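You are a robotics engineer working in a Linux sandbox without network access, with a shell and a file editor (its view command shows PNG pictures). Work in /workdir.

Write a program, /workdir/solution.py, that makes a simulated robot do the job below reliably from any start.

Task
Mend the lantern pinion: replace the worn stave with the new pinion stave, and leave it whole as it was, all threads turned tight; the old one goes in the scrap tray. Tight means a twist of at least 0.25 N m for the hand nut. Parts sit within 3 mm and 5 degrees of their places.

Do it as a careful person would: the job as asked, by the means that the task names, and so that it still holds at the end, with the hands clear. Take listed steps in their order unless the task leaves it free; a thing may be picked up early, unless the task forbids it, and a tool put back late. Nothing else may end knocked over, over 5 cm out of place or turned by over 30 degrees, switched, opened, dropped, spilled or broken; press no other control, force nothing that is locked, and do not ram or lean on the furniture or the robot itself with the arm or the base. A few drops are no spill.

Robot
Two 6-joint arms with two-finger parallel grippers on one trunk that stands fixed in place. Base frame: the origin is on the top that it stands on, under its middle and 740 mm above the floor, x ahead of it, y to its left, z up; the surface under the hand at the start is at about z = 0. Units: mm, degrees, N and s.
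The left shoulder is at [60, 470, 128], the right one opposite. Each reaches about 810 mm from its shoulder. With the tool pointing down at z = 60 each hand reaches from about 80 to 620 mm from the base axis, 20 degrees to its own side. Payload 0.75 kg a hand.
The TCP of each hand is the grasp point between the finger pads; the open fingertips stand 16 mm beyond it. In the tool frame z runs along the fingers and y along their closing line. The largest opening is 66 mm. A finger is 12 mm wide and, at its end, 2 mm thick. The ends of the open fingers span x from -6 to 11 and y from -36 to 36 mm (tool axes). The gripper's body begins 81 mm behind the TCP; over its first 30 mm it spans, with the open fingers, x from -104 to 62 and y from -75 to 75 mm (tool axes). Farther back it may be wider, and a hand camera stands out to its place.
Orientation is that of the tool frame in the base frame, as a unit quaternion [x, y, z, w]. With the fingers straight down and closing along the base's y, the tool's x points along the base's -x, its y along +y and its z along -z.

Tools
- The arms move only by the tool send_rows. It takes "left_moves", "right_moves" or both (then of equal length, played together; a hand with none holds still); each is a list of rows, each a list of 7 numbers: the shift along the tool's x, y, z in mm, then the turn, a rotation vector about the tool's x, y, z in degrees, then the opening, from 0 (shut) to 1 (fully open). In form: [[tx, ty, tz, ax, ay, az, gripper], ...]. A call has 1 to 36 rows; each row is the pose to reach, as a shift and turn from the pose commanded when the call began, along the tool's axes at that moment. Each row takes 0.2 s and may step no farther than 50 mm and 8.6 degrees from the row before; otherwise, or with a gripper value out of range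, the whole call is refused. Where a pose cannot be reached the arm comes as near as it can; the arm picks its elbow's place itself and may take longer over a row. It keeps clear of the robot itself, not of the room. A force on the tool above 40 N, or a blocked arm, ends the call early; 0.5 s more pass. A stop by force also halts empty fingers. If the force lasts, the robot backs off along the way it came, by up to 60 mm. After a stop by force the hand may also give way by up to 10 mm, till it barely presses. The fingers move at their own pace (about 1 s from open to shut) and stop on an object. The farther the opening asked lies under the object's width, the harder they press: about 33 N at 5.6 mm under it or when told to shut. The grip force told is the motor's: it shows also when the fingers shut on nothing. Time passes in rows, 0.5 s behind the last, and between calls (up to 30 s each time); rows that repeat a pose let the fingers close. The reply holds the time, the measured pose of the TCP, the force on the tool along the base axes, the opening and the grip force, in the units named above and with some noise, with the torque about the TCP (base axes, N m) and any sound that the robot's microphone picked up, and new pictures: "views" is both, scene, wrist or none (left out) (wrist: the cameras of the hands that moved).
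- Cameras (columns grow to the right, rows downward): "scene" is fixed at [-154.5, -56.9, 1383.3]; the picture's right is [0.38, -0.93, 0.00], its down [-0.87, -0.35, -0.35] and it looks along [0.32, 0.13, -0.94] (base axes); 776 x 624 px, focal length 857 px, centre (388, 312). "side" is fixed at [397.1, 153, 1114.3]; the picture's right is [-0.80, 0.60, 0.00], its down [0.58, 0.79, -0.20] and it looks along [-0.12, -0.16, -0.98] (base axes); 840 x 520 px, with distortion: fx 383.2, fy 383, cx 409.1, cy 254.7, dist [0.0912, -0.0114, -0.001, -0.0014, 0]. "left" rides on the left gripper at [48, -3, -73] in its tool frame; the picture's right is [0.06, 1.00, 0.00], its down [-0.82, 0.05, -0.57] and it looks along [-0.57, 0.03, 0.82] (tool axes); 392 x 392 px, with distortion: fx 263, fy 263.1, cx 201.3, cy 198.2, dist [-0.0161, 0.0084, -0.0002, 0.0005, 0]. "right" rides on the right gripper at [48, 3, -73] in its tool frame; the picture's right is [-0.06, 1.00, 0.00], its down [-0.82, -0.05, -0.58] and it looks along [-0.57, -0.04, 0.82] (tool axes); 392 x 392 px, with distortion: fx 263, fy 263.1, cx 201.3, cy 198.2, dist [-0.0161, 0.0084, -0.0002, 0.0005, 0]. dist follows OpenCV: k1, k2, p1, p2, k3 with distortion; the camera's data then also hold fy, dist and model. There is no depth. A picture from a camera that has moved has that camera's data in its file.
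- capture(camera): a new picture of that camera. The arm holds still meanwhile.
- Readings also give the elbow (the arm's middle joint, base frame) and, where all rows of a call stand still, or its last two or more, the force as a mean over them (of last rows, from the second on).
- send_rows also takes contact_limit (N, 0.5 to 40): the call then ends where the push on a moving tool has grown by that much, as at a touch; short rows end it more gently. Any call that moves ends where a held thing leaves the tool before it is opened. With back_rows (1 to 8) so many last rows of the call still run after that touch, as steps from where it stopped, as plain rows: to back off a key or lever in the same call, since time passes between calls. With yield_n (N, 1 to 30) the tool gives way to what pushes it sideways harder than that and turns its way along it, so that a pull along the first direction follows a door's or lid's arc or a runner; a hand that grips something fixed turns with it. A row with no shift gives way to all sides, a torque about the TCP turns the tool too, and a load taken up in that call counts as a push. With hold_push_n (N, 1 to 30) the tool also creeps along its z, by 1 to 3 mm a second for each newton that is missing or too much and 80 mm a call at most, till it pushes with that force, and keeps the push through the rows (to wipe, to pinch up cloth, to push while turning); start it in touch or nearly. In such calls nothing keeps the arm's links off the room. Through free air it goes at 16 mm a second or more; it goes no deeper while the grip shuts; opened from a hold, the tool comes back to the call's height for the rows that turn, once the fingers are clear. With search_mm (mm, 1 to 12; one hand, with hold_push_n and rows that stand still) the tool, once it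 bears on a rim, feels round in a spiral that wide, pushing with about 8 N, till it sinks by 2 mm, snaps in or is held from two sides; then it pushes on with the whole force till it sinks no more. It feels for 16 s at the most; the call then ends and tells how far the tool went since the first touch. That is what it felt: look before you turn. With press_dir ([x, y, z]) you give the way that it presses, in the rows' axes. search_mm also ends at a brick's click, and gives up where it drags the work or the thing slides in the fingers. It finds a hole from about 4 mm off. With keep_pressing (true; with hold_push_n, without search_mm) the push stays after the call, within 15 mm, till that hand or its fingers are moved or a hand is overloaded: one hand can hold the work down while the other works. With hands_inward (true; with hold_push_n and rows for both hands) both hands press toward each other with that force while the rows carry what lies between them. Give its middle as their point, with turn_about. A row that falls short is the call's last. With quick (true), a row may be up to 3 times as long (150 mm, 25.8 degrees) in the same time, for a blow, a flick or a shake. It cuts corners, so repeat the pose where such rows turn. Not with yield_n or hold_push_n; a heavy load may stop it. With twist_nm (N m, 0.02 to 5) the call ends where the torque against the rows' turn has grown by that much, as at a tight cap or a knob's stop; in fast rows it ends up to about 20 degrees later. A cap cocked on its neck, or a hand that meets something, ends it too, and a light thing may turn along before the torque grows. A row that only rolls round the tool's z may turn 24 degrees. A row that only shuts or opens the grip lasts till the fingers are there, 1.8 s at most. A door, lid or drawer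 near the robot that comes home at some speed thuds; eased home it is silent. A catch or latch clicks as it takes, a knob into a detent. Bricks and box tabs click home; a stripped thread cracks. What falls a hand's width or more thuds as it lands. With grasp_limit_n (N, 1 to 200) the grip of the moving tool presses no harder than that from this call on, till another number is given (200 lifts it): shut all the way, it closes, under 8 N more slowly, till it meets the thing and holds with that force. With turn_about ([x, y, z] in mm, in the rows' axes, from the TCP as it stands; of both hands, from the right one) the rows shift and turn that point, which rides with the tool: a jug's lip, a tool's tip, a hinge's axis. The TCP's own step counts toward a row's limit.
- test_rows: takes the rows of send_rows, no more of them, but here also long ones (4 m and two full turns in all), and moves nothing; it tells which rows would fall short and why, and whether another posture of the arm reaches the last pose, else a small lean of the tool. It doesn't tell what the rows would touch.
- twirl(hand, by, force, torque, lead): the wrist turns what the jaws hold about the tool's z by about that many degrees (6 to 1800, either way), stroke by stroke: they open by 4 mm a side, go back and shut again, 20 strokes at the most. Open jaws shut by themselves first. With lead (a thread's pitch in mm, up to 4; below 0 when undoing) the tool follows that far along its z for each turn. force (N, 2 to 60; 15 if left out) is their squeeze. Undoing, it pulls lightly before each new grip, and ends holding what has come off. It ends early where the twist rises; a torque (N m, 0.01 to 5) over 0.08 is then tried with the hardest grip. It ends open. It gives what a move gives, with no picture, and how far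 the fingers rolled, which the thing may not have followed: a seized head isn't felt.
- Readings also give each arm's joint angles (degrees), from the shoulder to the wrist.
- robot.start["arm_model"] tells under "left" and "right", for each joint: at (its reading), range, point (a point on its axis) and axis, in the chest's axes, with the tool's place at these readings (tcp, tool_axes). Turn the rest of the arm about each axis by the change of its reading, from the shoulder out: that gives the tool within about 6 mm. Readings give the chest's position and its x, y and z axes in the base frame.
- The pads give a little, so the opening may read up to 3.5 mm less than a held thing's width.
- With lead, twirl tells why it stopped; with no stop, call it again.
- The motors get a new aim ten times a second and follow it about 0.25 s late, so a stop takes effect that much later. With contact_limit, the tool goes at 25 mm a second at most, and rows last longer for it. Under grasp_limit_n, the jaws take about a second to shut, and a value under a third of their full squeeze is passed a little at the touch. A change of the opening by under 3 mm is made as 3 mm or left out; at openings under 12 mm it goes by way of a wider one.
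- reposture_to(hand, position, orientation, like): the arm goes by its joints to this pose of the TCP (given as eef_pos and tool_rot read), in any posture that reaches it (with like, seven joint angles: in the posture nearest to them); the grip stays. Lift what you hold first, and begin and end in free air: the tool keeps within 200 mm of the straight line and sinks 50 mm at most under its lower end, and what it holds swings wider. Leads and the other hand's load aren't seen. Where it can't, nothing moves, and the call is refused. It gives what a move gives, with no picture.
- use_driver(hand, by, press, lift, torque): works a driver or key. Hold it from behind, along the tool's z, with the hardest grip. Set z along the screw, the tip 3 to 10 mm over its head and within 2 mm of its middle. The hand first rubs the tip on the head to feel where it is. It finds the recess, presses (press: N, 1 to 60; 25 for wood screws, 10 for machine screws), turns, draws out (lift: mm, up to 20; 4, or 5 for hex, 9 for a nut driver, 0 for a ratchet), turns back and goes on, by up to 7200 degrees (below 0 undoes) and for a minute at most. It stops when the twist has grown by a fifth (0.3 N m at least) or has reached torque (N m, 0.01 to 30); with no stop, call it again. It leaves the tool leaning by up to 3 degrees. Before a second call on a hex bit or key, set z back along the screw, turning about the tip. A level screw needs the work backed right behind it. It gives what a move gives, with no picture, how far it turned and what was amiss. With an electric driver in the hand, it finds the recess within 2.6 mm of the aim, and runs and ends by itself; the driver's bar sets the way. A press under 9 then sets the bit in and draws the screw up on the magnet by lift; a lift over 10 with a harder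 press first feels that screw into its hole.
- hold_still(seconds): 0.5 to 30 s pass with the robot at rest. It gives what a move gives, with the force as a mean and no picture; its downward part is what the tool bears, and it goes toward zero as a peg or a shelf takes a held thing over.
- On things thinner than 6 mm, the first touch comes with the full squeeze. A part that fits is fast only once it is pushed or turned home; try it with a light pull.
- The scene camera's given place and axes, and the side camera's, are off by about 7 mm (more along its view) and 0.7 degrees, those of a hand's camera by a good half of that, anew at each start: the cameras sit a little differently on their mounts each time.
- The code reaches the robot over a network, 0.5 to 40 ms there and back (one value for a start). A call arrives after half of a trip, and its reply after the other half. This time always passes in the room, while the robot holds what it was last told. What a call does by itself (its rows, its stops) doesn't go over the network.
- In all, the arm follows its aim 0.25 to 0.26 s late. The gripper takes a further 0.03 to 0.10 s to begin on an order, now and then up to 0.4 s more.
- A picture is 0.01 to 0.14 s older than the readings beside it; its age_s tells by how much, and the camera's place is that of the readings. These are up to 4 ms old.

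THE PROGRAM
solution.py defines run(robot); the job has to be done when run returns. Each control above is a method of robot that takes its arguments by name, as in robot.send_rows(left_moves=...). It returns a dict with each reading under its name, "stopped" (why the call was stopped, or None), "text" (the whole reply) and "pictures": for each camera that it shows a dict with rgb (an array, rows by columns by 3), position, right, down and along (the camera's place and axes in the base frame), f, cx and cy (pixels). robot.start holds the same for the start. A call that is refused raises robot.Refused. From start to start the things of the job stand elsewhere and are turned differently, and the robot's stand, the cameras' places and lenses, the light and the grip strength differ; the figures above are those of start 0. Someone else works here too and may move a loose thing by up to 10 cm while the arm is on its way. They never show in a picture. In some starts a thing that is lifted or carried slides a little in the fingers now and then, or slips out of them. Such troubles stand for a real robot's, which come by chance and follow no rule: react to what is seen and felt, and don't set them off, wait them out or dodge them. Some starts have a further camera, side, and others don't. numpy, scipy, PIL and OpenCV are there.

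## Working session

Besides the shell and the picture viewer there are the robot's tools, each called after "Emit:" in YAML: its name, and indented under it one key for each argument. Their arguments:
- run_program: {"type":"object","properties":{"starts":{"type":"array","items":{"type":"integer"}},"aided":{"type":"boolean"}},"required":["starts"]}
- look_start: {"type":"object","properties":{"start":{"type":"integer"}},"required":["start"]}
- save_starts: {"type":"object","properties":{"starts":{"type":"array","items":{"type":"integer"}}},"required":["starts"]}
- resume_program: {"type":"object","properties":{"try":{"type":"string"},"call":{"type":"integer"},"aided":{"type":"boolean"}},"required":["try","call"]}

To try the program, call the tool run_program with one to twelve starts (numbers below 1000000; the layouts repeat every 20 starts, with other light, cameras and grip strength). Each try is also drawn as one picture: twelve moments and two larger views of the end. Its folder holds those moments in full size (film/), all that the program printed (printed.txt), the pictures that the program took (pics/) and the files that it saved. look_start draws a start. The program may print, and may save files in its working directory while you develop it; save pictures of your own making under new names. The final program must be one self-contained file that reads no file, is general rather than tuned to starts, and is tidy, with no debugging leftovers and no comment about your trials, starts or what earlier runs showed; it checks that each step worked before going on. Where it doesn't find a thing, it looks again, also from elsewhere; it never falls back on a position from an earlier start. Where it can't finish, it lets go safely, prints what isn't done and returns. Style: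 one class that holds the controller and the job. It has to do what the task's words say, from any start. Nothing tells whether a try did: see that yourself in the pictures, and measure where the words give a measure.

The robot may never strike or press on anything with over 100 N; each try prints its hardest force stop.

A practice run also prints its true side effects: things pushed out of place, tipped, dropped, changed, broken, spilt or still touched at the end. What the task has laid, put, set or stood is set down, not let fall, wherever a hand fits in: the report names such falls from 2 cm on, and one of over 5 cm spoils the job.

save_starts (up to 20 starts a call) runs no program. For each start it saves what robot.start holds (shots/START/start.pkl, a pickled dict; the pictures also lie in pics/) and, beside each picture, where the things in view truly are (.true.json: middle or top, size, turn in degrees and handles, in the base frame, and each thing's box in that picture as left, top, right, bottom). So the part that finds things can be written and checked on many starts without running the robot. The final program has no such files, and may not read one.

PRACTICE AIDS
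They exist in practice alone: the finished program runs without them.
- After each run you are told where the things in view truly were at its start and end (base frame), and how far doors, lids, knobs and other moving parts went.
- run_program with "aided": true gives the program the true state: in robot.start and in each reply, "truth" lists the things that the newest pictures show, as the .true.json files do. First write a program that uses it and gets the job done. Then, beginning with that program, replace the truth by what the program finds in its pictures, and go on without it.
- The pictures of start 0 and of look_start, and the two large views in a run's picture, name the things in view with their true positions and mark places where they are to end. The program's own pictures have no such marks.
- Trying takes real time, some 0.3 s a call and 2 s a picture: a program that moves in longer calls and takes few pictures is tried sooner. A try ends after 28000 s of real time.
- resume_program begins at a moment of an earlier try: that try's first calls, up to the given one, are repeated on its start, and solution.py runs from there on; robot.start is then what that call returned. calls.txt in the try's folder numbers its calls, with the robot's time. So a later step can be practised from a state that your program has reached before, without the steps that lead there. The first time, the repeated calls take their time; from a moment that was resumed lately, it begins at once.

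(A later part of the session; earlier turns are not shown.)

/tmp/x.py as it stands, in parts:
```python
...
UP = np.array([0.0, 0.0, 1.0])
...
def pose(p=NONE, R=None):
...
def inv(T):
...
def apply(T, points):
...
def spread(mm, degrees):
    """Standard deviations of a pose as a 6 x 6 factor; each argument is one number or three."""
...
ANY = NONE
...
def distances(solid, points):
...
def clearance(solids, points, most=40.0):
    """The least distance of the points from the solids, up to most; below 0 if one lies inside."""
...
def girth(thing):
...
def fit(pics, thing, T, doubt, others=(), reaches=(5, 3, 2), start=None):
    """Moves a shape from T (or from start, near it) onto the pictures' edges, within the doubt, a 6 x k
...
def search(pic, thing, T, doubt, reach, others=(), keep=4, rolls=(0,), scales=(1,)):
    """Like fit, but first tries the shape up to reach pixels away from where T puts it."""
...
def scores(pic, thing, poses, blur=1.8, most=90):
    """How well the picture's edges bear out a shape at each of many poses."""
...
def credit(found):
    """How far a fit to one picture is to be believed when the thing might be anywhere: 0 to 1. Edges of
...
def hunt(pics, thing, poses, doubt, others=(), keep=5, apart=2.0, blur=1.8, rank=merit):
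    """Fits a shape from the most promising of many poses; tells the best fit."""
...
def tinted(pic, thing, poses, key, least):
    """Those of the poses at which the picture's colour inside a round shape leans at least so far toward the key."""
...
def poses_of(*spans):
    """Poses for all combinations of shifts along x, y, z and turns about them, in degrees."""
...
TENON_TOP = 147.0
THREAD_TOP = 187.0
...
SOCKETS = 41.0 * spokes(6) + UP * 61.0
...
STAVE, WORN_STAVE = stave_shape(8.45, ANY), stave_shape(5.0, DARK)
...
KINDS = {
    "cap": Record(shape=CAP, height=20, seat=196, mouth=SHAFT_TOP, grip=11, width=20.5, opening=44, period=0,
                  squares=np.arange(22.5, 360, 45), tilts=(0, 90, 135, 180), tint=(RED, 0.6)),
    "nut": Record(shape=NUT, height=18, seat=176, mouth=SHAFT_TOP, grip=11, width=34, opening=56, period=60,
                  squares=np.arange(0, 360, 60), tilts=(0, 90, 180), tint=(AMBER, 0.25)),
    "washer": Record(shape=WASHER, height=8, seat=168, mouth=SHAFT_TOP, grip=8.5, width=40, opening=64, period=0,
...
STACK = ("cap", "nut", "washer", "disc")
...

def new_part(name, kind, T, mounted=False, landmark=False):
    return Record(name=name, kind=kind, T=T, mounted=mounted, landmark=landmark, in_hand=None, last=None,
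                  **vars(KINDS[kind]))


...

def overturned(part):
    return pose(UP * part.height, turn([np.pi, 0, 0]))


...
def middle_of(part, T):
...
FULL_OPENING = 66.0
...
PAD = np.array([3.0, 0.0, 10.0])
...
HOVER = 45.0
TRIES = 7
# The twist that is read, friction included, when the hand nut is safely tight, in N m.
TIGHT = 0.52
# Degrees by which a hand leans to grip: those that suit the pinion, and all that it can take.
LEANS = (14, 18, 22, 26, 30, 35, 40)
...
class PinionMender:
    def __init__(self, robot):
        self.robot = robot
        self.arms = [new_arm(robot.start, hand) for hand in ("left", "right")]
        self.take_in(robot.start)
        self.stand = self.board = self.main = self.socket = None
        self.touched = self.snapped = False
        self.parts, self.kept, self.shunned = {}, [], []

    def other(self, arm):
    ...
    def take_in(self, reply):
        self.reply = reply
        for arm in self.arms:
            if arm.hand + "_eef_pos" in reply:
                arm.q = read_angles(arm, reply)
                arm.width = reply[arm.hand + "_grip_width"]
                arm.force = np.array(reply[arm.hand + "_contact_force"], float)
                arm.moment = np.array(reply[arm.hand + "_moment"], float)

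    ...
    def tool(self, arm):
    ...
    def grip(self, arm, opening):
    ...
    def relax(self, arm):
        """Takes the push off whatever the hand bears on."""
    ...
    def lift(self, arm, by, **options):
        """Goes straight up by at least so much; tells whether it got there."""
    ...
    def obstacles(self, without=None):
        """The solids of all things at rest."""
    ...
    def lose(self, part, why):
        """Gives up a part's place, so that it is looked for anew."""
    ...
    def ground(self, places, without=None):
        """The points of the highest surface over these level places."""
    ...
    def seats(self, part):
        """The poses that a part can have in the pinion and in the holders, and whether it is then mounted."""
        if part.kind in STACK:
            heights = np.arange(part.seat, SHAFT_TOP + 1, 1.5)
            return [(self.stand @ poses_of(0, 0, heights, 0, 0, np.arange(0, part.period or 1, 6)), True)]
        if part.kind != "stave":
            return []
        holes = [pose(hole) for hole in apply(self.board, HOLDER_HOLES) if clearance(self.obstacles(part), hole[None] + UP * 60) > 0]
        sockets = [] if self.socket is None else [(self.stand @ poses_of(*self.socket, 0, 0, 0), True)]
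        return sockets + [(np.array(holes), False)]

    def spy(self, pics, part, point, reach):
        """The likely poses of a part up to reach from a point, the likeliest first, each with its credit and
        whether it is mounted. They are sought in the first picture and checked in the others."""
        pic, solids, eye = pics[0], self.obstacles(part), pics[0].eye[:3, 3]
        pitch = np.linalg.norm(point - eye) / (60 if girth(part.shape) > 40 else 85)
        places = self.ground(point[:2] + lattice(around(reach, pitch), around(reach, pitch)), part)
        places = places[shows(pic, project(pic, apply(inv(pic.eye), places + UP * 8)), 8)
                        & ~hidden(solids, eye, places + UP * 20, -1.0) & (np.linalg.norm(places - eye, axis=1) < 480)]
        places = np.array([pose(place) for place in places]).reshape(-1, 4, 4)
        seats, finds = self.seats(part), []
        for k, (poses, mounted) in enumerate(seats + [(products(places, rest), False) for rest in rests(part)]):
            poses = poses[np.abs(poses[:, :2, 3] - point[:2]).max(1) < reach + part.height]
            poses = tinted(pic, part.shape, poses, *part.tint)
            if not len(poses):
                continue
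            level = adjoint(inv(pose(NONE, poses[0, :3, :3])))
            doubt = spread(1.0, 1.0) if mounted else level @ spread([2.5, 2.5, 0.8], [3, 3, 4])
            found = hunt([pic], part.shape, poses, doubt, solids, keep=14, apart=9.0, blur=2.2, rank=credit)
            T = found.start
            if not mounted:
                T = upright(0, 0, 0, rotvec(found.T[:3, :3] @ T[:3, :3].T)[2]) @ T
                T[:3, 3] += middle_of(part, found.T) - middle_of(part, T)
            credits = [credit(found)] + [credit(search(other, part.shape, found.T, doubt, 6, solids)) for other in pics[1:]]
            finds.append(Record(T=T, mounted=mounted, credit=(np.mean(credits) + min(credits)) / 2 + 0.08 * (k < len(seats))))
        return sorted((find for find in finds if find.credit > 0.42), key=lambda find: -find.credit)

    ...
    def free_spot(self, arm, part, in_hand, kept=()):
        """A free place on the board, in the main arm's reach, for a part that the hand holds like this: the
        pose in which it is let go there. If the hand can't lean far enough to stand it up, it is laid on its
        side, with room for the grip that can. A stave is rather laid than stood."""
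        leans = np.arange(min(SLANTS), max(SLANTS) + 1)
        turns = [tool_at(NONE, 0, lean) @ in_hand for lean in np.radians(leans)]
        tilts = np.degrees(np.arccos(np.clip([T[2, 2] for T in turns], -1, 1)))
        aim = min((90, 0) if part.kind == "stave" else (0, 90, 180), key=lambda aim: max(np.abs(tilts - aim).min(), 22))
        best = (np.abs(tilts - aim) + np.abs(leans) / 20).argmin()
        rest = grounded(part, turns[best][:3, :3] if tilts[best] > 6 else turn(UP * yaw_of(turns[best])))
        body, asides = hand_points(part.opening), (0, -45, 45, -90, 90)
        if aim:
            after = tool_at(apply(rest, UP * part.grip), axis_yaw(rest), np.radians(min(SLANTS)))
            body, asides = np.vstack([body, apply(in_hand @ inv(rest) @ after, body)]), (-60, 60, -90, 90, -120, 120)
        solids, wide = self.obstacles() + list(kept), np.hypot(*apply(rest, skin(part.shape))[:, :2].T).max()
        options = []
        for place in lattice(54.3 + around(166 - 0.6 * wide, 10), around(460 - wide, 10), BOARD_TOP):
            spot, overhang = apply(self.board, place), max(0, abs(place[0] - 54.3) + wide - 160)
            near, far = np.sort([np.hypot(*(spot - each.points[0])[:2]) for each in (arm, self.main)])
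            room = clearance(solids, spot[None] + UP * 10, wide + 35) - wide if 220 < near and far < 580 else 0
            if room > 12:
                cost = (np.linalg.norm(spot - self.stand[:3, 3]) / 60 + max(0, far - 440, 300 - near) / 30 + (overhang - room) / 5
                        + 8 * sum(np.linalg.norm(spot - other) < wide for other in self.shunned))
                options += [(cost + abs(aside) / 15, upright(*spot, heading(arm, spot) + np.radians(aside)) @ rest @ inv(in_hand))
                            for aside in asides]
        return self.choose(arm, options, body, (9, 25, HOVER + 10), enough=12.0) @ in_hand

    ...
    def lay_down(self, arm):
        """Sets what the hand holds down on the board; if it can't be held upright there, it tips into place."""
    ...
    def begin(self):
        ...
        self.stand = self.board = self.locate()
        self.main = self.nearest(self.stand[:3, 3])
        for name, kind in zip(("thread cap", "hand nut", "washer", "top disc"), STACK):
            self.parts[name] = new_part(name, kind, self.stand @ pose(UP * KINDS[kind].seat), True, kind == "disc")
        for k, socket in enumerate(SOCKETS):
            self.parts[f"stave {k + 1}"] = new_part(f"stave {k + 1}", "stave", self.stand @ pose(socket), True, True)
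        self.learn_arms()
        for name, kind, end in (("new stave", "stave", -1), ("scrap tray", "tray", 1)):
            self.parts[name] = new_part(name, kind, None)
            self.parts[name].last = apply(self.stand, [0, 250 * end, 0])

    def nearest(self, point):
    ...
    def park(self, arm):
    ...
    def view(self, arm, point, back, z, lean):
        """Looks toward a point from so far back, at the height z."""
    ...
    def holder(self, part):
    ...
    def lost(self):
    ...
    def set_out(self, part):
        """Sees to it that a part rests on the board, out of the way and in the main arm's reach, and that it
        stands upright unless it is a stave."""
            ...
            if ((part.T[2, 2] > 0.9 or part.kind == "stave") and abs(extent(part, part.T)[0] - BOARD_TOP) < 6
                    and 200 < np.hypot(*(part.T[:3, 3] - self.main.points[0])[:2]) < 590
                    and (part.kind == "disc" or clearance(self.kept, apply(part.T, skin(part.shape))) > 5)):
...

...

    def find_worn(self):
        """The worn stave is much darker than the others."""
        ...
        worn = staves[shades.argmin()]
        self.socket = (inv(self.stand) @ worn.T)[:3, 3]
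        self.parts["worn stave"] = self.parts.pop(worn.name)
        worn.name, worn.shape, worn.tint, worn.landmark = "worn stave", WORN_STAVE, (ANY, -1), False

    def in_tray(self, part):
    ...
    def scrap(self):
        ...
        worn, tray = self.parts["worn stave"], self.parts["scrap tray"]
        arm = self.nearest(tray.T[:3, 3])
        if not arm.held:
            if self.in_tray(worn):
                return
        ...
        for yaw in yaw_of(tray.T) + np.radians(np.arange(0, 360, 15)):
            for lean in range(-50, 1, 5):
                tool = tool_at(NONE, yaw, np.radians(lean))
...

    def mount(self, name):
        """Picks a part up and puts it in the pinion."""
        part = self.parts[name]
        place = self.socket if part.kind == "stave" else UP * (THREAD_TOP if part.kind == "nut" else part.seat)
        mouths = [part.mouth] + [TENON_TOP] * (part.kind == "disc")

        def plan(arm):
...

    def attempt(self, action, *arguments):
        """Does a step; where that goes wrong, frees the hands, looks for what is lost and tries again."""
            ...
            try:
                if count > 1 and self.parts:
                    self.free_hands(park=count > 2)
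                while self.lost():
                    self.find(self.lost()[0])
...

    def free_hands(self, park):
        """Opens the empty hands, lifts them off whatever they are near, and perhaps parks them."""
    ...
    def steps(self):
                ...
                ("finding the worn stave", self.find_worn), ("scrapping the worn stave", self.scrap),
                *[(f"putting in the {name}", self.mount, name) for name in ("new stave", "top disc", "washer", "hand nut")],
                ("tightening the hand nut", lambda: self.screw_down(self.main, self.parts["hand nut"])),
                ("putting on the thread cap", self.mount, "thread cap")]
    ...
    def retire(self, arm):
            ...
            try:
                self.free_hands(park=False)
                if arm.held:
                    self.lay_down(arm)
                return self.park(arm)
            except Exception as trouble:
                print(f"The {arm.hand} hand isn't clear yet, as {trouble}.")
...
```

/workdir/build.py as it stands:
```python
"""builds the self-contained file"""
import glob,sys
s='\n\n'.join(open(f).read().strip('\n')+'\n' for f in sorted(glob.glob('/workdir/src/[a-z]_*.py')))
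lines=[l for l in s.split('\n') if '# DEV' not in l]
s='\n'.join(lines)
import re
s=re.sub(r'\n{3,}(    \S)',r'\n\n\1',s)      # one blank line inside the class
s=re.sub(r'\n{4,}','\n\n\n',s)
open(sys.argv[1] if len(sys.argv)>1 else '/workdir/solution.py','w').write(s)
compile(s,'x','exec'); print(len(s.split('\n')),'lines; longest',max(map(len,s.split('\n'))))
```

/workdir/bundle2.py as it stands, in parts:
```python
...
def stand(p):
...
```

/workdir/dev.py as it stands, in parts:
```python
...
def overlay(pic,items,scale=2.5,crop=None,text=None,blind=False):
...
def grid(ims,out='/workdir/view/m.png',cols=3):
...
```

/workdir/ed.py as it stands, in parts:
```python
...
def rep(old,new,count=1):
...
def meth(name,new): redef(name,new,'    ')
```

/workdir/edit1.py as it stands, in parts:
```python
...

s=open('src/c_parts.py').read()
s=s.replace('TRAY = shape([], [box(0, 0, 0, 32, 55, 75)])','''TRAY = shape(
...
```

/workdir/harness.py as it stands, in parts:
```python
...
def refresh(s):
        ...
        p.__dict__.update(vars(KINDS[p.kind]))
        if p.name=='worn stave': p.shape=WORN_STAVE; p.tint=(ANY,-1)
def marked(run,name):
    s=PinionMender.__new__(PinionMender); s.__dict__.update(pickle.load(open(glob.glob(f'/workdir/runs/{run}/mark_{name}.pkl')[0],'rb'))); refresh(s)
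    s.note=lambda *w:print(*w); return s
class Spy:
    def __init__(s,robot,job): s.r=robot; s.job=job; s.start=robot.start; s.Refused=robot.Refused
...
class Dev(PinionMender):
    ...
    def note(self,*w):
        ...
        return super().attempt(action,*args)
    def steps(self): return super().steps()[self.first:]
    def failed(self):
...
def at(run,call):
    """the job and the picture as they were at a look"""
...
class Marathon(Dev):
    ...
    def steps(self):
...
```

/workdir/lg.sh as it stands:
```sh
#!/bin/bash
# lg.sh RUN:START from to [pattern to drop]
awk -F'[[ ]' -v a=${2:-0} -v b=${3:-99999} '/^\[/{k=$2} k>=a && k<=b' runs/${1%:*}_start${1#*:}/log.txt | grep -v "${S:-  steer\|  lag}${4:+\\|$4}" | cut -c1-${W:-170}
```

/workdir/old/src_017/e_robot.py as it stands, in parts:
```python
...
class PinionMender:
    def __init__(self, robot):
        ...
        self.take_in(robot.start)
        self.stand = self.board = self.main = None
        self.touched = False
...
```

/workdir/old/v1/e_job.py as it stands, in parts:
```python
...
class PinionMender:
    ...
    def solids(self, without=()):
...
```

```bash
cd /workdir && ./lg.sh 033:169 481 488 "route" | cut -c1-170; python3 ov.py 033:169 483:487 4 0.62 spy
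```

```text
[481 643s] chosen right [ 185. -199.  273.] yaw 65 lean 0 cost room ease [ 0.  25.  27.2]
[483 646s] look right 589 639 moved [ 0.23 -0.27 -0.13] strain 1.0
[483 646s] spy new stave True 21 61 credit [0.28] [  0.    0.    1.  249.8 -65.1  61.7]
[483 646s] spy new stave False 9 61 credit [0.09] [  -0.    -0.     1.   295.5 -252.6   12. ]
[483 646s] spy new stave False 61 65 credit [0.86] [ -0.   -0.1   1.  281.3 -12.6  71.8]
[483 646s] spy new stave False 20 24 credit [0.75] [   0.     1.    -0.   211.2 -107.8   20.1]
[483 646s] chosen right [258. -58. 256.] yaw 64 lean 0 cost room ease [ 4.  25.  19.7]
[485 660s] look right 446 494 moved [-0.06 -0.14 -0.01] strain 0.6
[485 660s] spy new stave True 6 64 credit [0.09 0.29] [  0.    0.    1.  249.1 -64.2  61.2]
[485 660s] spy new stave False 22 33 credit [0.34 0.43] [ -0.   -0.    1.  298.3 -15.5  71.9]
[485 660s] spy new stave False 17 30 credit [0.44 0.41] [  0.5   0.8   0.  273.1 -53.6  82.1]
[485 660s] chosen right [167. -90. 104.] yaw 29 lean 15 cost room ease [ 8.3 25.  43.1]
[487 666s] look right 311 379 moved [ 0.25  0.99 -0.69] strain 2.4
[487 666s] spy new stave True 26 61 credit [0.32 0.3 ] [  0.    0.    1.  250.5 -65.8  61.5]
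[487 666s] spy new stave False 26 64 credit [0.31 0.3 ] [  0.    0.    1.  229.1 -40.9  71.7]
[487 666s] spy new stave False 22 29 credit [0.67 0.67] [   0.     1.    -0.   210.9 -130.3   20.1]
[487 666s] found new stave False [   0.     1.     0.   210.9 -130.3   19.4]
      true [254.0, -141.0, 55.0] yaw -91.0 tilt 1
[488 680s] TROUBLE no hand gets at the new stave
[488 680s] MARK t2 call 488
['0483_128_spy.jpg', '0483_129_spy.jpg', '0483_130_spy.jpg', '0483_131_spy.jpg', '0485_133_spy.jpg', '0485_134_spy.jpg', '0485_135_spy.jpg', '0487_137_spy.jpg', '0487_138_spy.jpg', '0487_139_spy.jpg']
```

View /workdir/view/m.png

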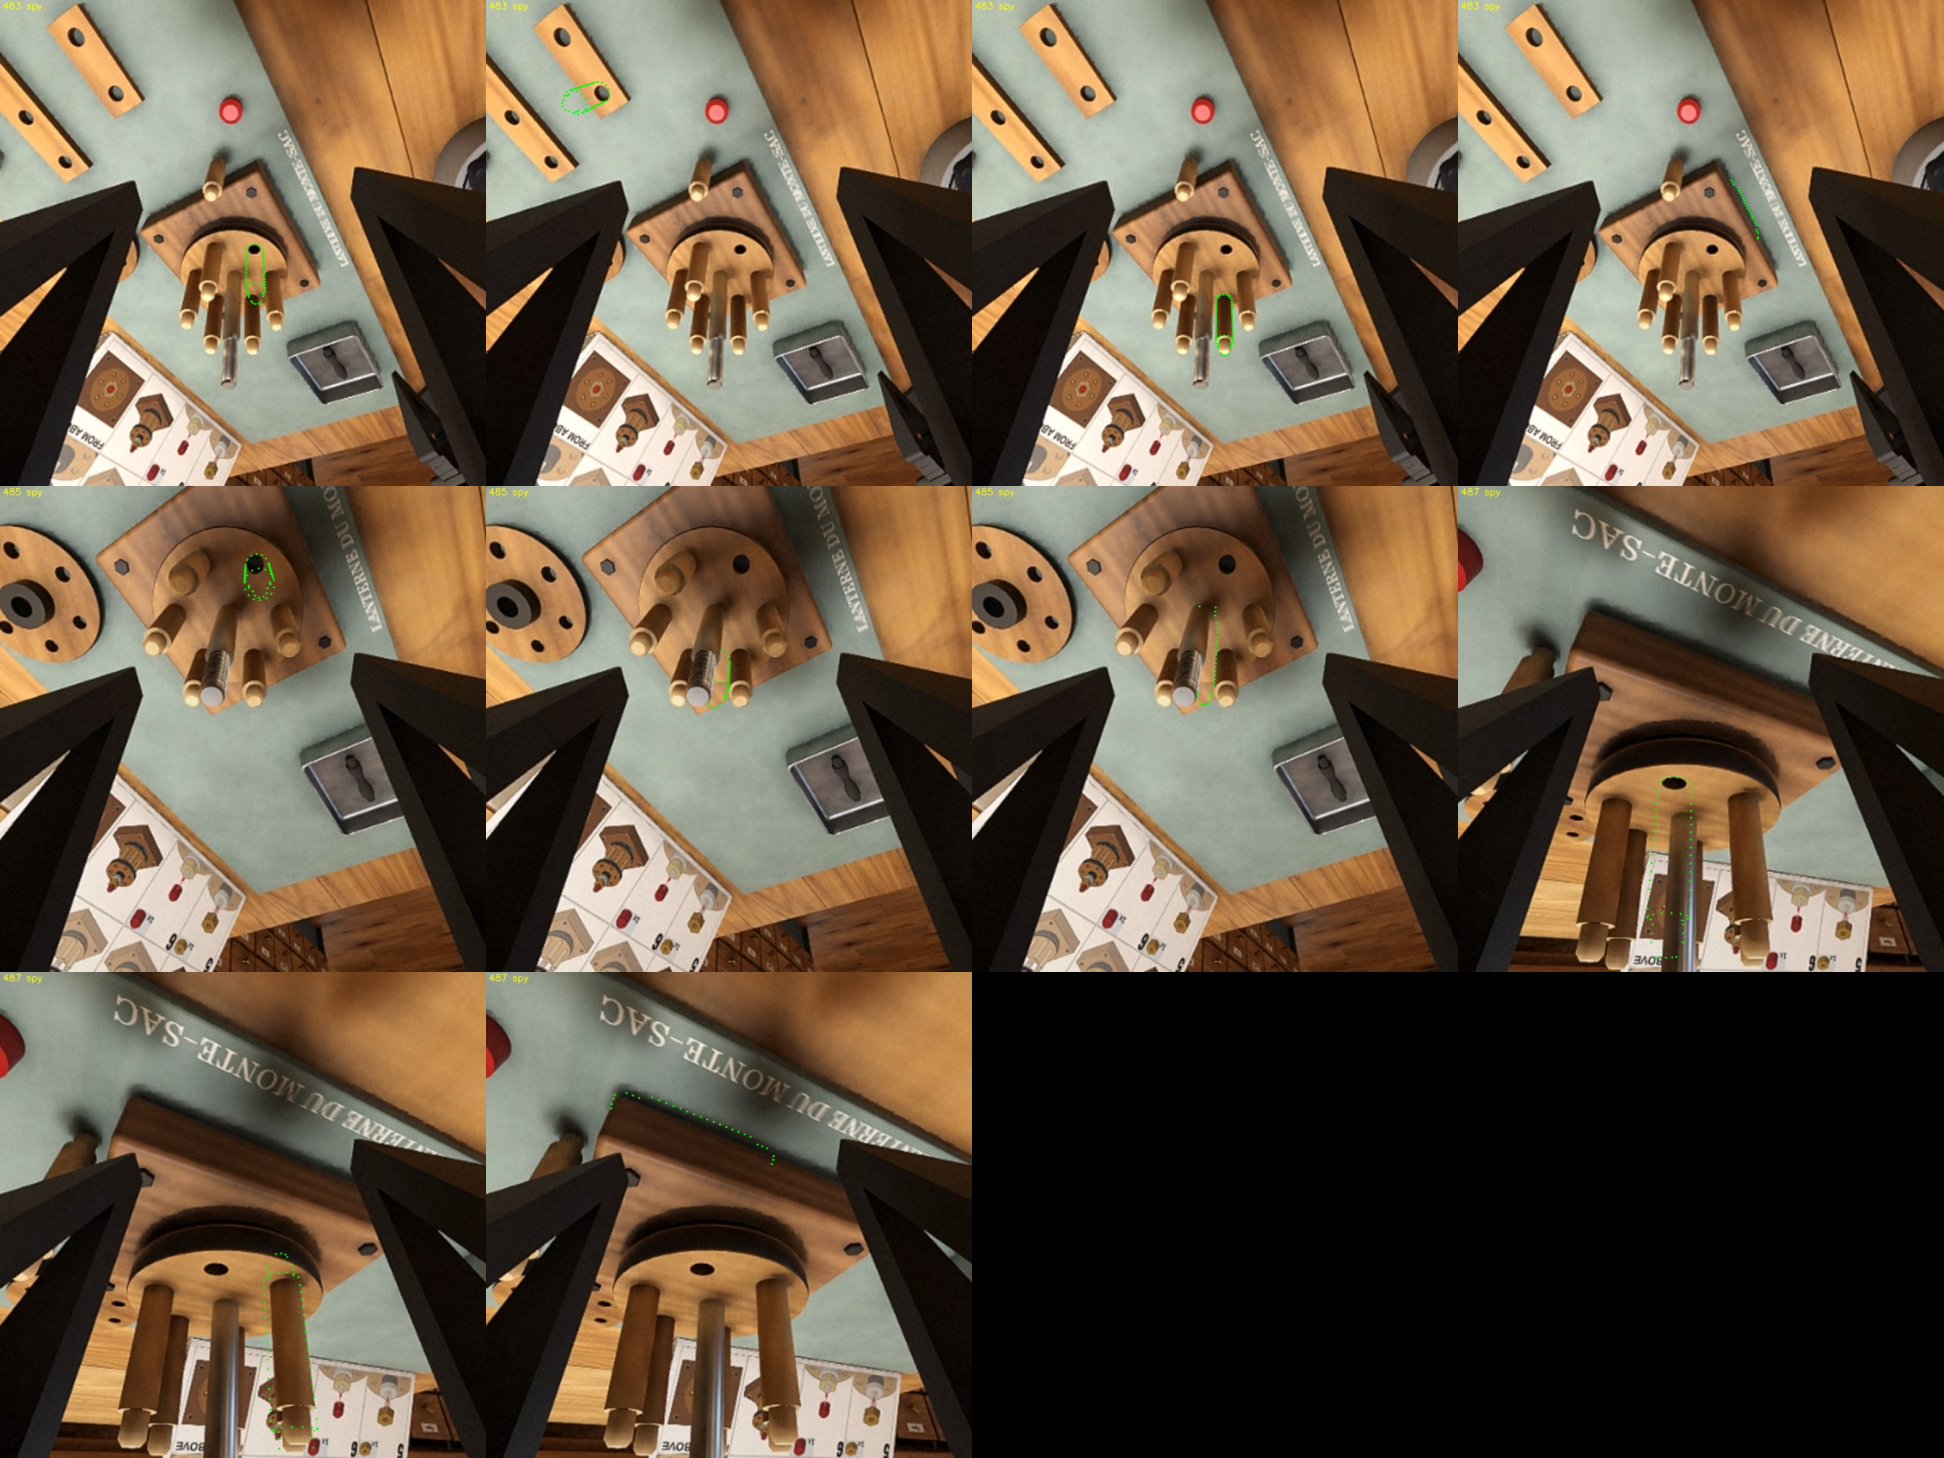

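```bash
cd /workdir && cat ed.py && python3 - <<'E'
from ed import *
rep('src/c_parts.py','''def new_part(name, kind, T, mounted=False, landmark=False):
    return Record(name=name, kind=kind, T=T, mounted=mounted, landmark=landmark, in_hand=None, last=None,
                  **vars(KINDS[kind]))
''','''def new_part(name, kind, user, T=None, home=None):
    """user is the arm that has to get at the part, and home its place in the stand's frame."""
    return Record(name=name, kind=kind, user=user, T=T, home=home, mounted=T is not None, in_hand=None, last=None,
                  landmark=T is not None and kind in ("disc", "stave"), **vars(KINDS[kind]))
''')
rep('src/c_parts.py','''def overturned(part):''','''def unhindered(part, poses, solids):
    """Those of the poses at which a part doesn't reach into any of the solids."""
    if part.kind == "tray":
        return poses
    core = min(girth(part.shape), part.height / 2)
    for z in np.unique([core, part.height / 2, part.height - core]):
        for solid in solids:
            poses = poses[distances(solid, poses[:, :3, 3] + z * poses[:, :3, 2]) > core - 3]
    return poses


def overturned(part):''')
rep('src/e_robot.py','self.stand = self.board = self.main = self.socket = None','self.stand = self.board = self.main = None')
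rep('src/f_see.py','''[] if self.socket is None else [(self.stand @ poses_of(*self.socket, 0, 0, 0), True)]''','''[] if part.home is None else [(self.stand @ poses_of(*part.home, 0, 0, 0), True)]''')
rep('src/f_see.py','''            poses = tinted(pic, part.shape, poses, *part.tint)
            if not len(poses):''','''            rivals = solids * (k >= len(seats))
            poses = unhindered(part, tinted(pic, part.shape, poses, *part.tint), rivals)
            if not len(poses):''')
rep('src/f_see.py','''            found = hunt([pic], part.shape, poses, doubt, solids, keep=14, apart=9.0, blur=2.2, rank=credit)
''','''            found = hunt([pic], part.shape, poses, doubt, solids, keep=14, apart=9.0, blur=2.2,
                         rank=lambda found: credit(found) * len(unhindered(part, found.T[None], rivals)))
            if not len(unhindered(part, found.T[None], rivals)):
                continue
''')
rep('src/g_plan.py','''"""A free place on the board, in the main arm's reach, for a part that the hand holds like this: the''','''"""A free place on the board, in its user's reach, for a part that the hand holds like this: the''')
rep('src/g_plan.py','for each in (arm, self.main)])','for each in (arm, part.user)])')
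rep('src/g_plan.py','if 220 < near and far < 580 else 0','if NEAREST + 20 < near and far < FARTHEST - 20 else 0')
rep('src/e_robot.py','''TRIES = 7
''','''TRIES = 7
# How near to its foot and how far from it an arm picks things up.
NEAREST, FARTHEST = 200.0, 650.0
''')
rep('src/i_job.py','''            self.parts[name] = new_part(name, kind, self.stand @ pose(UP * KINDS[kind].seat), True, kind == "disc")
        for k, socket in enumerate(SOCKETS):
            self.parts[f"stave {k + 1}"] = new_part(f"stave {k + 1}", "stave", self.stand @ pose(socket), True, True)
''','''            home = UP * (THREAD_TOP if kind == "nut" else KINDS[kind].seat)
            self.parts[name] = new_part(name, kind, self.main, self.stand @ pose(UP * KINDS[kind].seat), home)
        for k, socket in enumerate(SOCKETS):
            self.parts[f"stave {k + 1}"] = new_part(f"stave {k + 1}", "stave", self.main, self.stand @ pose(socket), socket)
''')
rep('src/i_job.py','new_part(name, kind, None)','new_part(name, kind, self.main)')
rep('src/i_job.py','''out of the way and in the main arm's reach, and that it''','''out of the way and in its user's reach, and that it''')
rep('src/i_job.py','200 < np.hypot(*(part.T[:3, 3] - self.main.points[0])[:2]) < 590','NEAREST < np.hypot(*(middle_of(part, part.T) - part.user.points[0])[:2]) < FARTHEST')
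rep('src/i_job.py','''        self.socket = (inv(self.stand) @ worn.T)[:3, 3]
''','''        self.parts["new stave"].home = worn.home
''')
rep('src/i_job.py','''        arm = self.nearest(tray.T[:3, 3])
        if not arm.held:
            if self.in_tray(worn):''','''        arm = worn.user = self.nearest(tray.T[:3, 3])
        if self.other(arm).held:
            self.set_out(worn)
        if not arm.held:
            if self.in_tray(worn):''')
rep('src/i_job.py','for lean in range(-50, 1, 5):','for lean in range(-50, 51, 5):')
rep('src/i_job.py','''        place = self.socket if part.kind == "stave" else UP * (THREAD_TOP if part.kind == "nut" else part.seat)
        mouths = [part.mouth] + [TENON_TOP] * (part.kind == "disc")
''','''        place, mouths = part.home, [part.mouth] + [TENON_TOP] * (part.kind == "disc")
''')
rep('src/i_job.py','''    def attempt(self, action, *arguments):''','''    def close_cage(self):
        """Sees to it that all six staves stand in their sockets, and puts the top disc on them."""
        disc = self.parts["top disc"]
        if not disc.mounted and not self.holder(disc):
            staves = [part for part in self.parts.values() if part.kind == "stave" and part.name != "worn stave"]
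            for stave in staves:
                self.mount(stave.name)
            pics = self.view_staves()
            for stave in staves:
                found = fit(pics, stave.shape, stave.T, spread([0.6, 0.6, 1.0], [1, 1, 0]), self.obstacles(stave))
                self.note("stave", stave.name, found.good, found.seen)  # DEV
                if found.seen > 30 and found.share < 0.42:
                    self.lose(stave, f"the {stave.name} isn't in its socket")
        self.mount("top disc")

    def attempt(self, action, *arguments):''')
rep('src/i_job.py','''    def find_worn(self):''','''    def view_staves(self):
        return [self.view(arm, self.stand[:3, 3], 130, 240, 20) for arm in self.arms]

    def find_worn(self):''')
rep('src/i_job.py','''        for arm in self.arms:
            pic = self.view(arm, self.stand[:3, 3], 130, 240, 20)
            row = []''','''        for pic in self.view_staves():
            row = []''')
rep('src/i_job.py','''                *[(f"putting in the {name}", self.mount, name) for name in ("new stave", "top disc", "washer", "hand nut")],
''','''                ("putting in the new stave", self.mount, "new stave"), ("putting on the top disc", self.close_cage),
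                *[(f"putting on the {name}", self.mount, name) for name in ("washer", "hand nut")],
''')
rep('src/i_job.py','''                if count > 1 and self.parts:
                    self.free_hands(park=count > 2)
''','''                for arm in sorted(self.arms, key=lambda arm: arm.held is not None) * (count > 1 and bool(self.parts)):
                    self.free_hand(arm, wholly=count > 2)
''')
s=open('src/i_job.py').read()
a=s.index('    def free_hands('); b=s.index('    def steps(')
s=s[:a]+'''    def free_hand(self, arm, wholly):
        """Opens an empty hand and lifts it off whatever it is near. To free it wholly, also sets down what
        it holds and parks it."""
        if arm.held and wholly:
            self.lay_down(arm)
        if not arm.held:
            if arm.opening == 0:
                self.relax(arm)
                self.grip(arm, min(FULL_OPENING, arm.width + 20))
            pads = apply(self.tool(arm), PAD)
            if any(np.linalg.norm(part.last - pads) < 80 for part in self.lost()) or clearance(self.obstacles(), pads[None]) < 15:
                self.lift(arm, 35, stride=5.0)
            if wholly:
                self.park(arm)

'''+s[b:]
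s=s.replace('''                self.free_hands(park=False)
                if arm.held:
                    self.lay_down(arm)
                return self.park(arm)
''','''                return self.free_hand(arm, wholly=True)
''')
open('src/i_job.py','w').write(s)
rep('harness.py','''        if p.name=='worn stave': p.shape=WORN_STAVE; p.tint=(ANY,-1)
''','''        if p.name=='worn stave': p.shape=WORN_STAVE; p.tint=(ANY,-1)
        if not hasattr(p,'user'):
            p.user=s.main
            p.home=UP*(THREAD_TOP if p.kind=='nut' else p.seat) if p.kind in STACK else None if p.kind=='tray' else SOCKETS[int(p.name[-1])-1] if p.name[-1].isdigit() else s.socket
''')
E
grep -n "socket\b" src/*.py | grep "self.socket"; python3 build.py /tmp/x.py
cat > t24.py <<'E'
from harness import *
import re
for run,call in (('033_start169',483),('033_start171',501),('033_start171',507)):
    s,pic=at(run,call); p=s.parts['new stave']; t=time.time()
    s.keep=lambda *a:None
    f=s.spy([pic],p,np.r_[p.last[:2],12],250); print(run,round(time.time()-t,1),[(x.T[:3,3].round(),round(x.credit,2)) for x in f])
# stave check on the views of find_worn
for run in sorted(glob.glob('runs/032*'))+sorted(glob.glob('runs/033*')):
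    run=run[5:]; L=open(f'runs/{run}/log.txt').read(); m=re.search(r'\[(\d+) \d+s\] shades',L)
    if not m: continue
    c=int(m.group(1)); calls=sorted({int(os.path.basename(f)[:4]) for f in glob.glob(f'runs/{run}/ov/*_look.pkl') if int(os.path.basename(f)[:4])<=c})[-2:]
    (_,a),(s,b)=at(run,calls[0]),at(run,calls[1]); row=[]
    for st in s.parts.values():
        if st.kind=='stave' and st.mounted:
            f=fit([a,b],st.shape,st.T,spread([0.6,0.6,1.0],[1,1,0]),s.obstacles(st)); row.append(f'{f.share:.2f}/{f.seen}')
    print(run,row)
E
python3 t24.py
```

```text
"""rep(file, old, new): exact, unique replacement in src files"""
import glob
def rep(old,new,count=1):
    hits=[f for f in glob.glob('/workdir/src/[a-z]_*.py') if old in open(f).read()]
    assert len(hits)==1,(len(hits),old[:60])
    s=open(hits[0]).read(); assert count==0 or s.count(old)==count,(s.count(old),old[:60])
    open(hits[0],'w').write(s.replace(old,new))
def redef(name,new,indent=''):
    """replaces a whole function or method"""
    import re
    head=f'\n{indent}def {name}('
    hits=[f for f in glob.glob('/workdir/src/[a-z]_*.py') if head in '\n'+open(f).read()]
    assert len(hits)==1,(hits,name)
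    s='\n'+open(hits[0]).read(); a=s.index(head)+1
    m=re.compile(r'\n+(?= {0,%d}\S)'%len(indent)).search(s,a); b=m.start() if m else len(s.rstrip('\n'))
    s=s[:a]+new.strip('\n')+s[b:] if new.strip() else s[:a]+s[b:].lstrip('\n')
    open(hits[0],'w').write(s[1:])
def meth(name,new): redef(name,new,'    ')
src/e_robot.py:22:        self.stand = self.board = self.main = self.socket = None
src/f_see.py:153:        sockets = [] if self.socket is None else [(self.stand @ poses_of(*self.socket, 0, 0, 0), True)]
src/i_job.py:192:        self.socket = (inv(self.stand) @ worn.T)[:3, 3]
src/i_job.py:232:        place = self.socket if part.kind == "stave" else UP * (THREAD_TOP if part.kind == "nut" else part.seat)
1974 lines; longest 139
spy new stave True 21 61 credit [0.28] [  0.    0.    1.  249.8 -65.1  61.7]
spy new stave False 9 61 credit [0.09] [  -0.    -0.     1.   295.5 -252.6   12. ]
spy new stave False 60 65 credit [0.86] [ -0.   -0.    1.  281.2 -12.8  71.9]
spy new stave False 19 25 credit [0.72] [ -0.    1.    0.  213.4 -84.1  20.1]
033_start169 8.4 [(array([280., -15.,  72.]), np.float64(0.86)), (array([213., -84.,  20.]), np.float64(0.72))]
spy new stave True 21 61 credit [0.25] [ -0.    0.    1.  251.7 -55.9  61. ]
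spy new stave False 0 0 credit [0.] [   0.     0.     1.   387.4 -267.2   12. ]
spy new stave False 56 62 credit [0.84] [ -0.   -0.    1.  282.4 -82.8  72. ]
spy new stave False 20 23 credit [0.78] [  0.    1.    0.  213.4 -79.7  20.1]
033_start171 6.8 [(array([281., -84.,  72.]), np.float64(0.84)), (array([213., -80.,  20.]), np.float64(0.78))]
spy new stave True 10 59 credit [0.09] [  0.   -0.    1.  252.5 -55.7  61.3]
spy new stave False 9 60 credit [0.1] [   0.     0.     1.   297.7 -293.    12. ]
spy new stave False 58 65 credit [0.86] [ -0.   -0.1   1.  318.5 -63.8  71.9]
spy new stave False 18 32 credit [0.49] [  0.6   0.8  -0.  290.8 -97.7  82.1]
033_start171 5.9 [(array([317., -66.,  72.]), np.float64(0.86)), (array([291., -98.,  82.]), np.float64(0.49))]
032_start160 ['0.90/113', '0.88/115', '0.88/114', '0.76/106', '0.91/101', '0.91/106']
032_start161 ['0.93/115', '0.87/117', '0.88/108', '0.71/108', '0.89/103', '0.88/108']
032_start162 ['0.86/115', '0.76/116', '0.84/110', '0.73/106', '0.87/101', '0.82/107']
032_start163 ['0.90/113', '0.88/115', '0.88/110', '0.74/106', '0.91/102', '0.87/106']
032_start164 ['0.94/114', '0.89/116', '0.92/111', '0.77/106', '0.91/102', '0.92/106']
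032_start165 ['0.97/112', '0.93/115', '0.88/112', '0.82/108', '0.93/115', '0.95/105']
032_start166 ['0.96/113', '0.93/117', '0.85/111', '0.74/110', '0.86/117', '0.91/106']
032_start167 ['0.95/114', '0.87/115', '0.90/109', '0.77/106', '0.89/102', '0.91/106']
033_start168 ['0.92/114', '0.90/115', '0.92/110', '0.76/106', '0.92/101', '0.92/106']
033_start169 ['0.88/114', '0.89/115', '0.87/112', '0.75/106', '0.89/100', '0.89/99']
033_start170 ['0.92/116', '0.87/115', '0.85/121', '0.67/107', '0.87/102', '0.91/96']
033_start171 ['0.90/113', '0.86/115', '0.85/110', '0.73/106', '0.85/102', '0.92/106']
033_start172 ['0.94/112', '0.91/115', '0.84/112', '0.74/109', '0.90/119', '0.89/107']
033_start173 ['0.92/103', '0.93/100', '0.85/107', '0.67/114', '0.90/115', '0.92/115']
033_start174 ['0.95/115', '0.95/114', '0.90/113', '0.72/107', '0.89/100', '0.94/102']
033_start175 ['0.91/113', '0.86/115', '0.88/111', '0.75/106', '0.90/105', '0.87/100']
033_start176 ['0.94/113', '0.91/115', '0.88/109', '0.75/106', '0.89/102', '0.88/108']
033_start177 ['0.93/113', '0.92/115', '0.85/115', '0.72/109', '0.85/117', '0.93/107']
033_start179 ['0.93/113', '0.87/116', '0.88/111', '0.74/108', '0.87/116', '0.94/109']Traceback (most recent call last):
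  File "<stdin>", line 2, in <module>
  File "/workdir/ed.py", line 5, in rep
    assert len(hits)==1,(len(hits),old[:60])
           ^^^^^^^^^^^^
AssertionError: (0, 'src/c_parts.py')
```

```bash
cd /workdir && python3 - <<'E'
from ed import *
rep('''def new_part(name, kind, T, mounted=False, landmark=False):
    return Record(name=name, kind=kind, T=T, mounted=mounted, landmark=landmark, in_hand=None, last=None,
                  **vars(KINDS[kind]))
''','''def new_part(name, kind, user, T=None, home=None):
    """user is the arm that has to get at the part; home is where it is put in, in the stand's frame."""
    return Record(name=name, kind=kind, user=user, T=T, home=home, mounted=T is not None, in_hand=None, last=None,
                  landmark=T is not None and kind in ("disc", "stave"), **vars(KINDS[kind]))
''')
rep('''def overturned(part):''','''def unhindered(part, poses, solids):
    """Those of the poses at which a part doesn't reach into any of the solids."""
    core = min(girth(part.shape), part.height / 2)
    for z in np.unique([core, part.height / 2, part.height - core]):
        for solid in solids:
            poses = poses[distances(solid, poses[:, :3, 3] + z * poses[:, :3, 2]) > core - 3]
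    return poses


def overturned(part):''')
rep('self.stand = self.board = self.main = self.socket = None','self.stand = self.board = self.main = None')
rep('''[] if self.socket is None else [(self.stand @ poses_of(*self.socket, 0, 0, 0), True)]''','''[] if part.home is None else [(self.stand @ poses_of(*part.home, 0, 0, 0), True)]''')
rep('''            poses = tinted(pic, part.shape, poses, *part.tint)
            if not len(poses):''','''            rivals = solids * (k >= len(seats) and part.kind != "tray")
            poses = unhindered(part, tinted(pic, part.shape, poses, *part.tint), rivals)
            if not len(poses):''')
rep('''            found = hunt([pic], part.shape, poses, doubt, solids, keep=14, apart=9.0, blur=2.2, rank=credit)
''','''            found = hunt([pic], part.shape, poses, doubt, solids, keep=14, apart=9.0, blur=2.2,
                         rank=lambda found: credit(found) * len(unhindered(part, found.T[None], rivals)))
            if not len(unhindered(part, found.T[None], rivals)):
                continue
''')
rep('''"""A free place on the board, in the main arm's reach, for a part that the hand holds like this: the''','''"""A free place on the board, in its user's reach, for a part that the hand holds like this: the''')
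rep('for each in (arm, self.main)])','for each in (arm, part.user)])')
rep('if 220 < near and far < 580 else 0','if NEAREST + 20 < near and far < FARTHEST - 20 else 0')
rep('''TRIES = 7
''','''TRIES = 7
# How near to its foot and how far from it an arm picks things up.
NEAREST, FARTHEST = 200.0, 650.0
''')
rep('''            self.parts[name] = new_part(name, kind, self.stand @ pose(UP * KINDS[kind].seat), True, kind == "disc")
        for k, socket in enumerate(SOCKETS):
            self.parts[f"stave {k + 1}"] = new_part(f"stave {k + 1}", "stave", self.stand @ pose(socket), True, True)
''','''            home = UP * (THREAD_TOP if kind == "nut" else KINDS[kind].seat)
            self.parts[name] = new_part(name, kind, self.main, self.stand @ pose(UP * KINDS[kind].seat), home)
        for k, socket in enumerate(SOCKETS):
            self.parts[f"stave {k + 1}"] = new_part(f"stave {k + 1}", "stave", self.main, self.stand @ pose(socket), socket)
''')
rep('new_part(name, kind, None)','new_part(name, kind, self.main)')
rep('''out of the way and in the main arm's reach, and that it''','''out of the way and in its user's reach, and that it''')
rep('200 < np.hypot(*(part.T[:3, 3] - self.main.points[0])[:2]) < 590','NEAREST < np.hypot(*(middle_of(part, part.T) - part.user.points[0])[:2]) < FARTHEST')
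rep('''        self.socket = (inv(self.stand) @ worn.T)[:3, 3]
''','''        self.parts["new stave"].home = worn.home
''')
rep('''        arm = self.nearest(tray.T[:3, 3])
        if not arm.held:
            if self.in_tray(worn):''','''        arm = worn.user = self.nearest(tray.T[:3, 3])
        if self.other(arm).held:
            self.set_out(worn)
        if not arm.held:
            if self.in_tray(worn):''')
rep('for lean in range(-50, 1, 5):','for lean in range(-50, 51, 5):')
rep('''        place = self.socket if part.kind == "stave" else UP * (THREAD_TOP if part.kind == "nut" else part.seat)
        mouths = [part.mouth] + [TENON_TOP] * (part.kind == "disc")
''','''        place, mouths = part.home, [part.mouth] + [TENON_TOP] * (part.kind == "disc")
''')
rep('''    def attempt(self, action, *arguments):''','''    def close_cage(self):
        """Sees to it that all six staves stand in their sockets, and puts the top disc on them."""
        disc = self.parts["top disc"]
        if not disc.mounted and not self.holder(disc):
            staves = [part for part in self.parts.values() if part.kind == "stave" and part.name != "worn stave"]
            for stave in staves:
                self.mount(stave.name)
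            pics = self.view_staves()
            for stave in staves:
                found = fit(pics, stave.shape, stave.T, spread([0.6, 0.6, 1.0], [1, 1, 0]), self.obstacles(stave))
                self.note("stave", stave.name, found.good, found.seen)  # DEV
                if found.seen > 30 and found.share < 0.5:
                    self.lose(stave, f"the {stave.name} isn't in its socket")
        self.mount("top disc")

    def attempt(self, action, *arguments):''')
rep('''    def find_worn(self):''','''    def view_staves(self):
        return [self.view(arm, self.stand[:3, 3], 130, 240, 20) for arm in self.arms]

    def find_worn(self):''')
rep('''        for arm in self.arms:
            pic = self.view(arm, self.stand[:3, 3], 130, 240, 20)
            row = []''','''        for pic in self.view_staves():
            row = []''')
rep('''                *[(f"putting in the {name}", self.mount, name) for name in ("new stave", "top disc", "washer", "hand nut")],
''','''                ("putting in the new stave", self.mount, "new stave"), ("putting on the top disc", self.close_cage),
                *[(f"putting on the {name}", self.mount, name) for name in ("washer", "hand nut")],
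''')
rep('''                if count > 1 and self.parts:
                    self.free_hands(park=count > 2)
''','''                if count > 1 and self.parts:
                    for arm in sorted(self.arms, key=lambda arm: arm.held is not None):
                        self.free_hand(arm, wholly=count > 2)
''')
meth('free_hands','''    def free_hand(self, arm, wholly):
        """Opens an empty hand and lifts it off whatever it is near. To free it wholly, also sets down what
        it holds and parks it."""
        if arm.held and wholly:
            self.lay_down(arm)
        if not arm.held:
            if arm.opening == 0:
                self.relax(arm)
                self.grip(arm, min(FULL_OPENING, arm.width + 20))
            pads = apply(self.tool(arm), PAD)
            if any(np.linalg.norm(part.last - pads) < 80 for part in self.lost()) or clearance(self.obstacles(), pads[None]) < 15:
                self.lift(arm, 35, stride=5.0)
            if wholly:
                self.park(arm)
''')
rep('''                self.free_hands(park=False)
                if arm.held:
                    self.lay_down(arm)
                return self.park(arm)
''','''                return self.free_hand(arm, wholly=True)
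''')
s=open('harness.py').read()
s=s.replace('''        if p.name=='worn stave': p.shape=WORN_STAVE; p.tint=(ANY,-1)
''','''        if p.name=='worn stave': p.shape=WORN_STAVE; p.tint=(ANY,-1)
        if not hasattr(p,'user'):
            p.user=s.main
            p.home=UP*(THREAD_TOP if p.kind=='nut' else p.seat) if p.kind in STACK else None if p.kind=='tray' else SOCKETS[int(p.name[-1])-1] if p.name[-1].isdigit() else s.socket
''')
open('harness.py','w').write(s)
E
grep -n "self.socket\|free_hands" src/*.py; python3 build.py /tmp/x.py
cat > t24.py <<'E'
from harness import *
import re
for run,call in (('033_start169',483),('033_start171',501),('033_start171',507)):
    s,pic=at(run,call); p=s.parts['new stave']; t=time.time()
    s.keep=lambda *a:None
    f=s.spy([pic],p,np.r_[p.last[:2],12],250); print(run,round(time.time()-t,1),[(x.T[:3,3].round(),round(x.credit,2)) for x in f])
    print('empty socket',[ (lambda f:(f.good,f.seen))(fit([pic],p.shape,s.stand@pose(p.home),spread([0.6,0.6,1.0],[1,1,0]),s.obstacles(p)))])
E
python3 t24.py
```

```text
2009 lines; longest 139
spy new stave True 21 61 credit [0.28] [  0.    0.    1.  249.8 -65.1  61.7]
spy new stave False 9 61 credit [0.09] [  -0.    -0.     1.   295.5 -252.6   12. ]
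spy new stave False 43 61 credit [0.62] [   0.    -0.     1.   240.6 -152.     9.9]
spy new stave False 29 49 credit [0.55] [   0.     1.     0.   161.  -105.7    8.1]
033_start169 9.9 [(array([ 242., -152.,   10.]), np.float64(0.62)), (array([ 161., -106.,    8.]), np.float64(0.55))]
empty socket [(20, 61)]
spy new stave True 21 61 credit [0.25] [ -0.    0.    1.  251.7 -55.9  61. ]
spy new stave False 0 0 credit [0.] [   0.     0.     1.   387.4 -267.2   12. ]
spy new stave False 35 55 credit [0.59] [ -0.   -0.    1.  316.5 -27.9  71.9]
spy new stave False 26 47 credit [0.53] [  -0.     1.     0.   222.1 -106.3   55. ]
033_start171 5.3 [(array([315., -28.,  72.]), np.float64(0.59)), (array([ 222., -106.,   56.]), np.float64(0.53))]
empty socket [(20, 61)]
spy new stave True 10 59 credit [0.09] [  0.   -0.    1.  252.5 -55.7  61.3]
spy new stave False 9 60 credit [0.1] [   0.     0.     1.   297.7 -293.    12. ]
spy new stave False 31 39 credit [0.72] [ -0.    0.    1.  283.8 -12.1  71.9]
spy new stave False 26 44 credit [0.53] [   0.5    0.9    0.   267.1 -119.   153.1]
033_start171 4.9 [(array([283., -12.,  72.]), np.float64(0.72)), (array([ 267., -119.,  153.]), np.float64(0.53))]
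empty socket [(6, 59)]
```

```bash
cd /workdir && cat > t25.py <<'E'
from harness import *
ims=[]
for run,call,tr in (('033_start169',483,(254,-141,12)),('033_start171',501,(235,-99,48)),('033_start171',507,(235,-99,48))):
    s,pic=at(run,call); p=s.parts['new stave']; s.keep=lambda *a:None
    T=pose(np.array(tr)+np.r_[s.stand[:2,3]-[290,-40],0]); solids=s.obstacles(p)
    f=search(pic,p.shape,T,spread([2.5,2.5,0.8],[3,3,4]),6,solids)
    print(run,T[:3,3],f.T[:3,3],f.good,f.seen,round(credit(f),2),'tint',len(tinted(pic,p.shape,f.T[None],*p.tint)),'free',len(unhindered(p,f.T[None],solids)),'score',scores(pic,p.shape,f.T[None],2.2), 'ground',s.ground(f.T[None,:2,3],p))
    ims.append(overlay(pic,[(p.shape,f.T,solids)],1.6))
grid(ims)
E
python3 t25.py
```

```text
033_start169 [ 249.24 -146.84   12.  ] [ 248.48 -146.33   12.  ] 57 61 0.83 tint 1 free 1 score [25.14] ground [[ 248.48 -146.33   12.  ]]
033_start171 [232.61 -94.63  48.  ] [232.06 -95.95  48.  ] 52 66 0.73 tint 1 free 1 score [13.64] ground [[232.06 -95.95  47.  ]]
033_start171 [232.61 -94.63  48.  ] [232.36 -95.54  48.05] 39 45 0.8 tint 1 free 1 score [11.89] ground [[232.36 -95.54  47.  ]]
```

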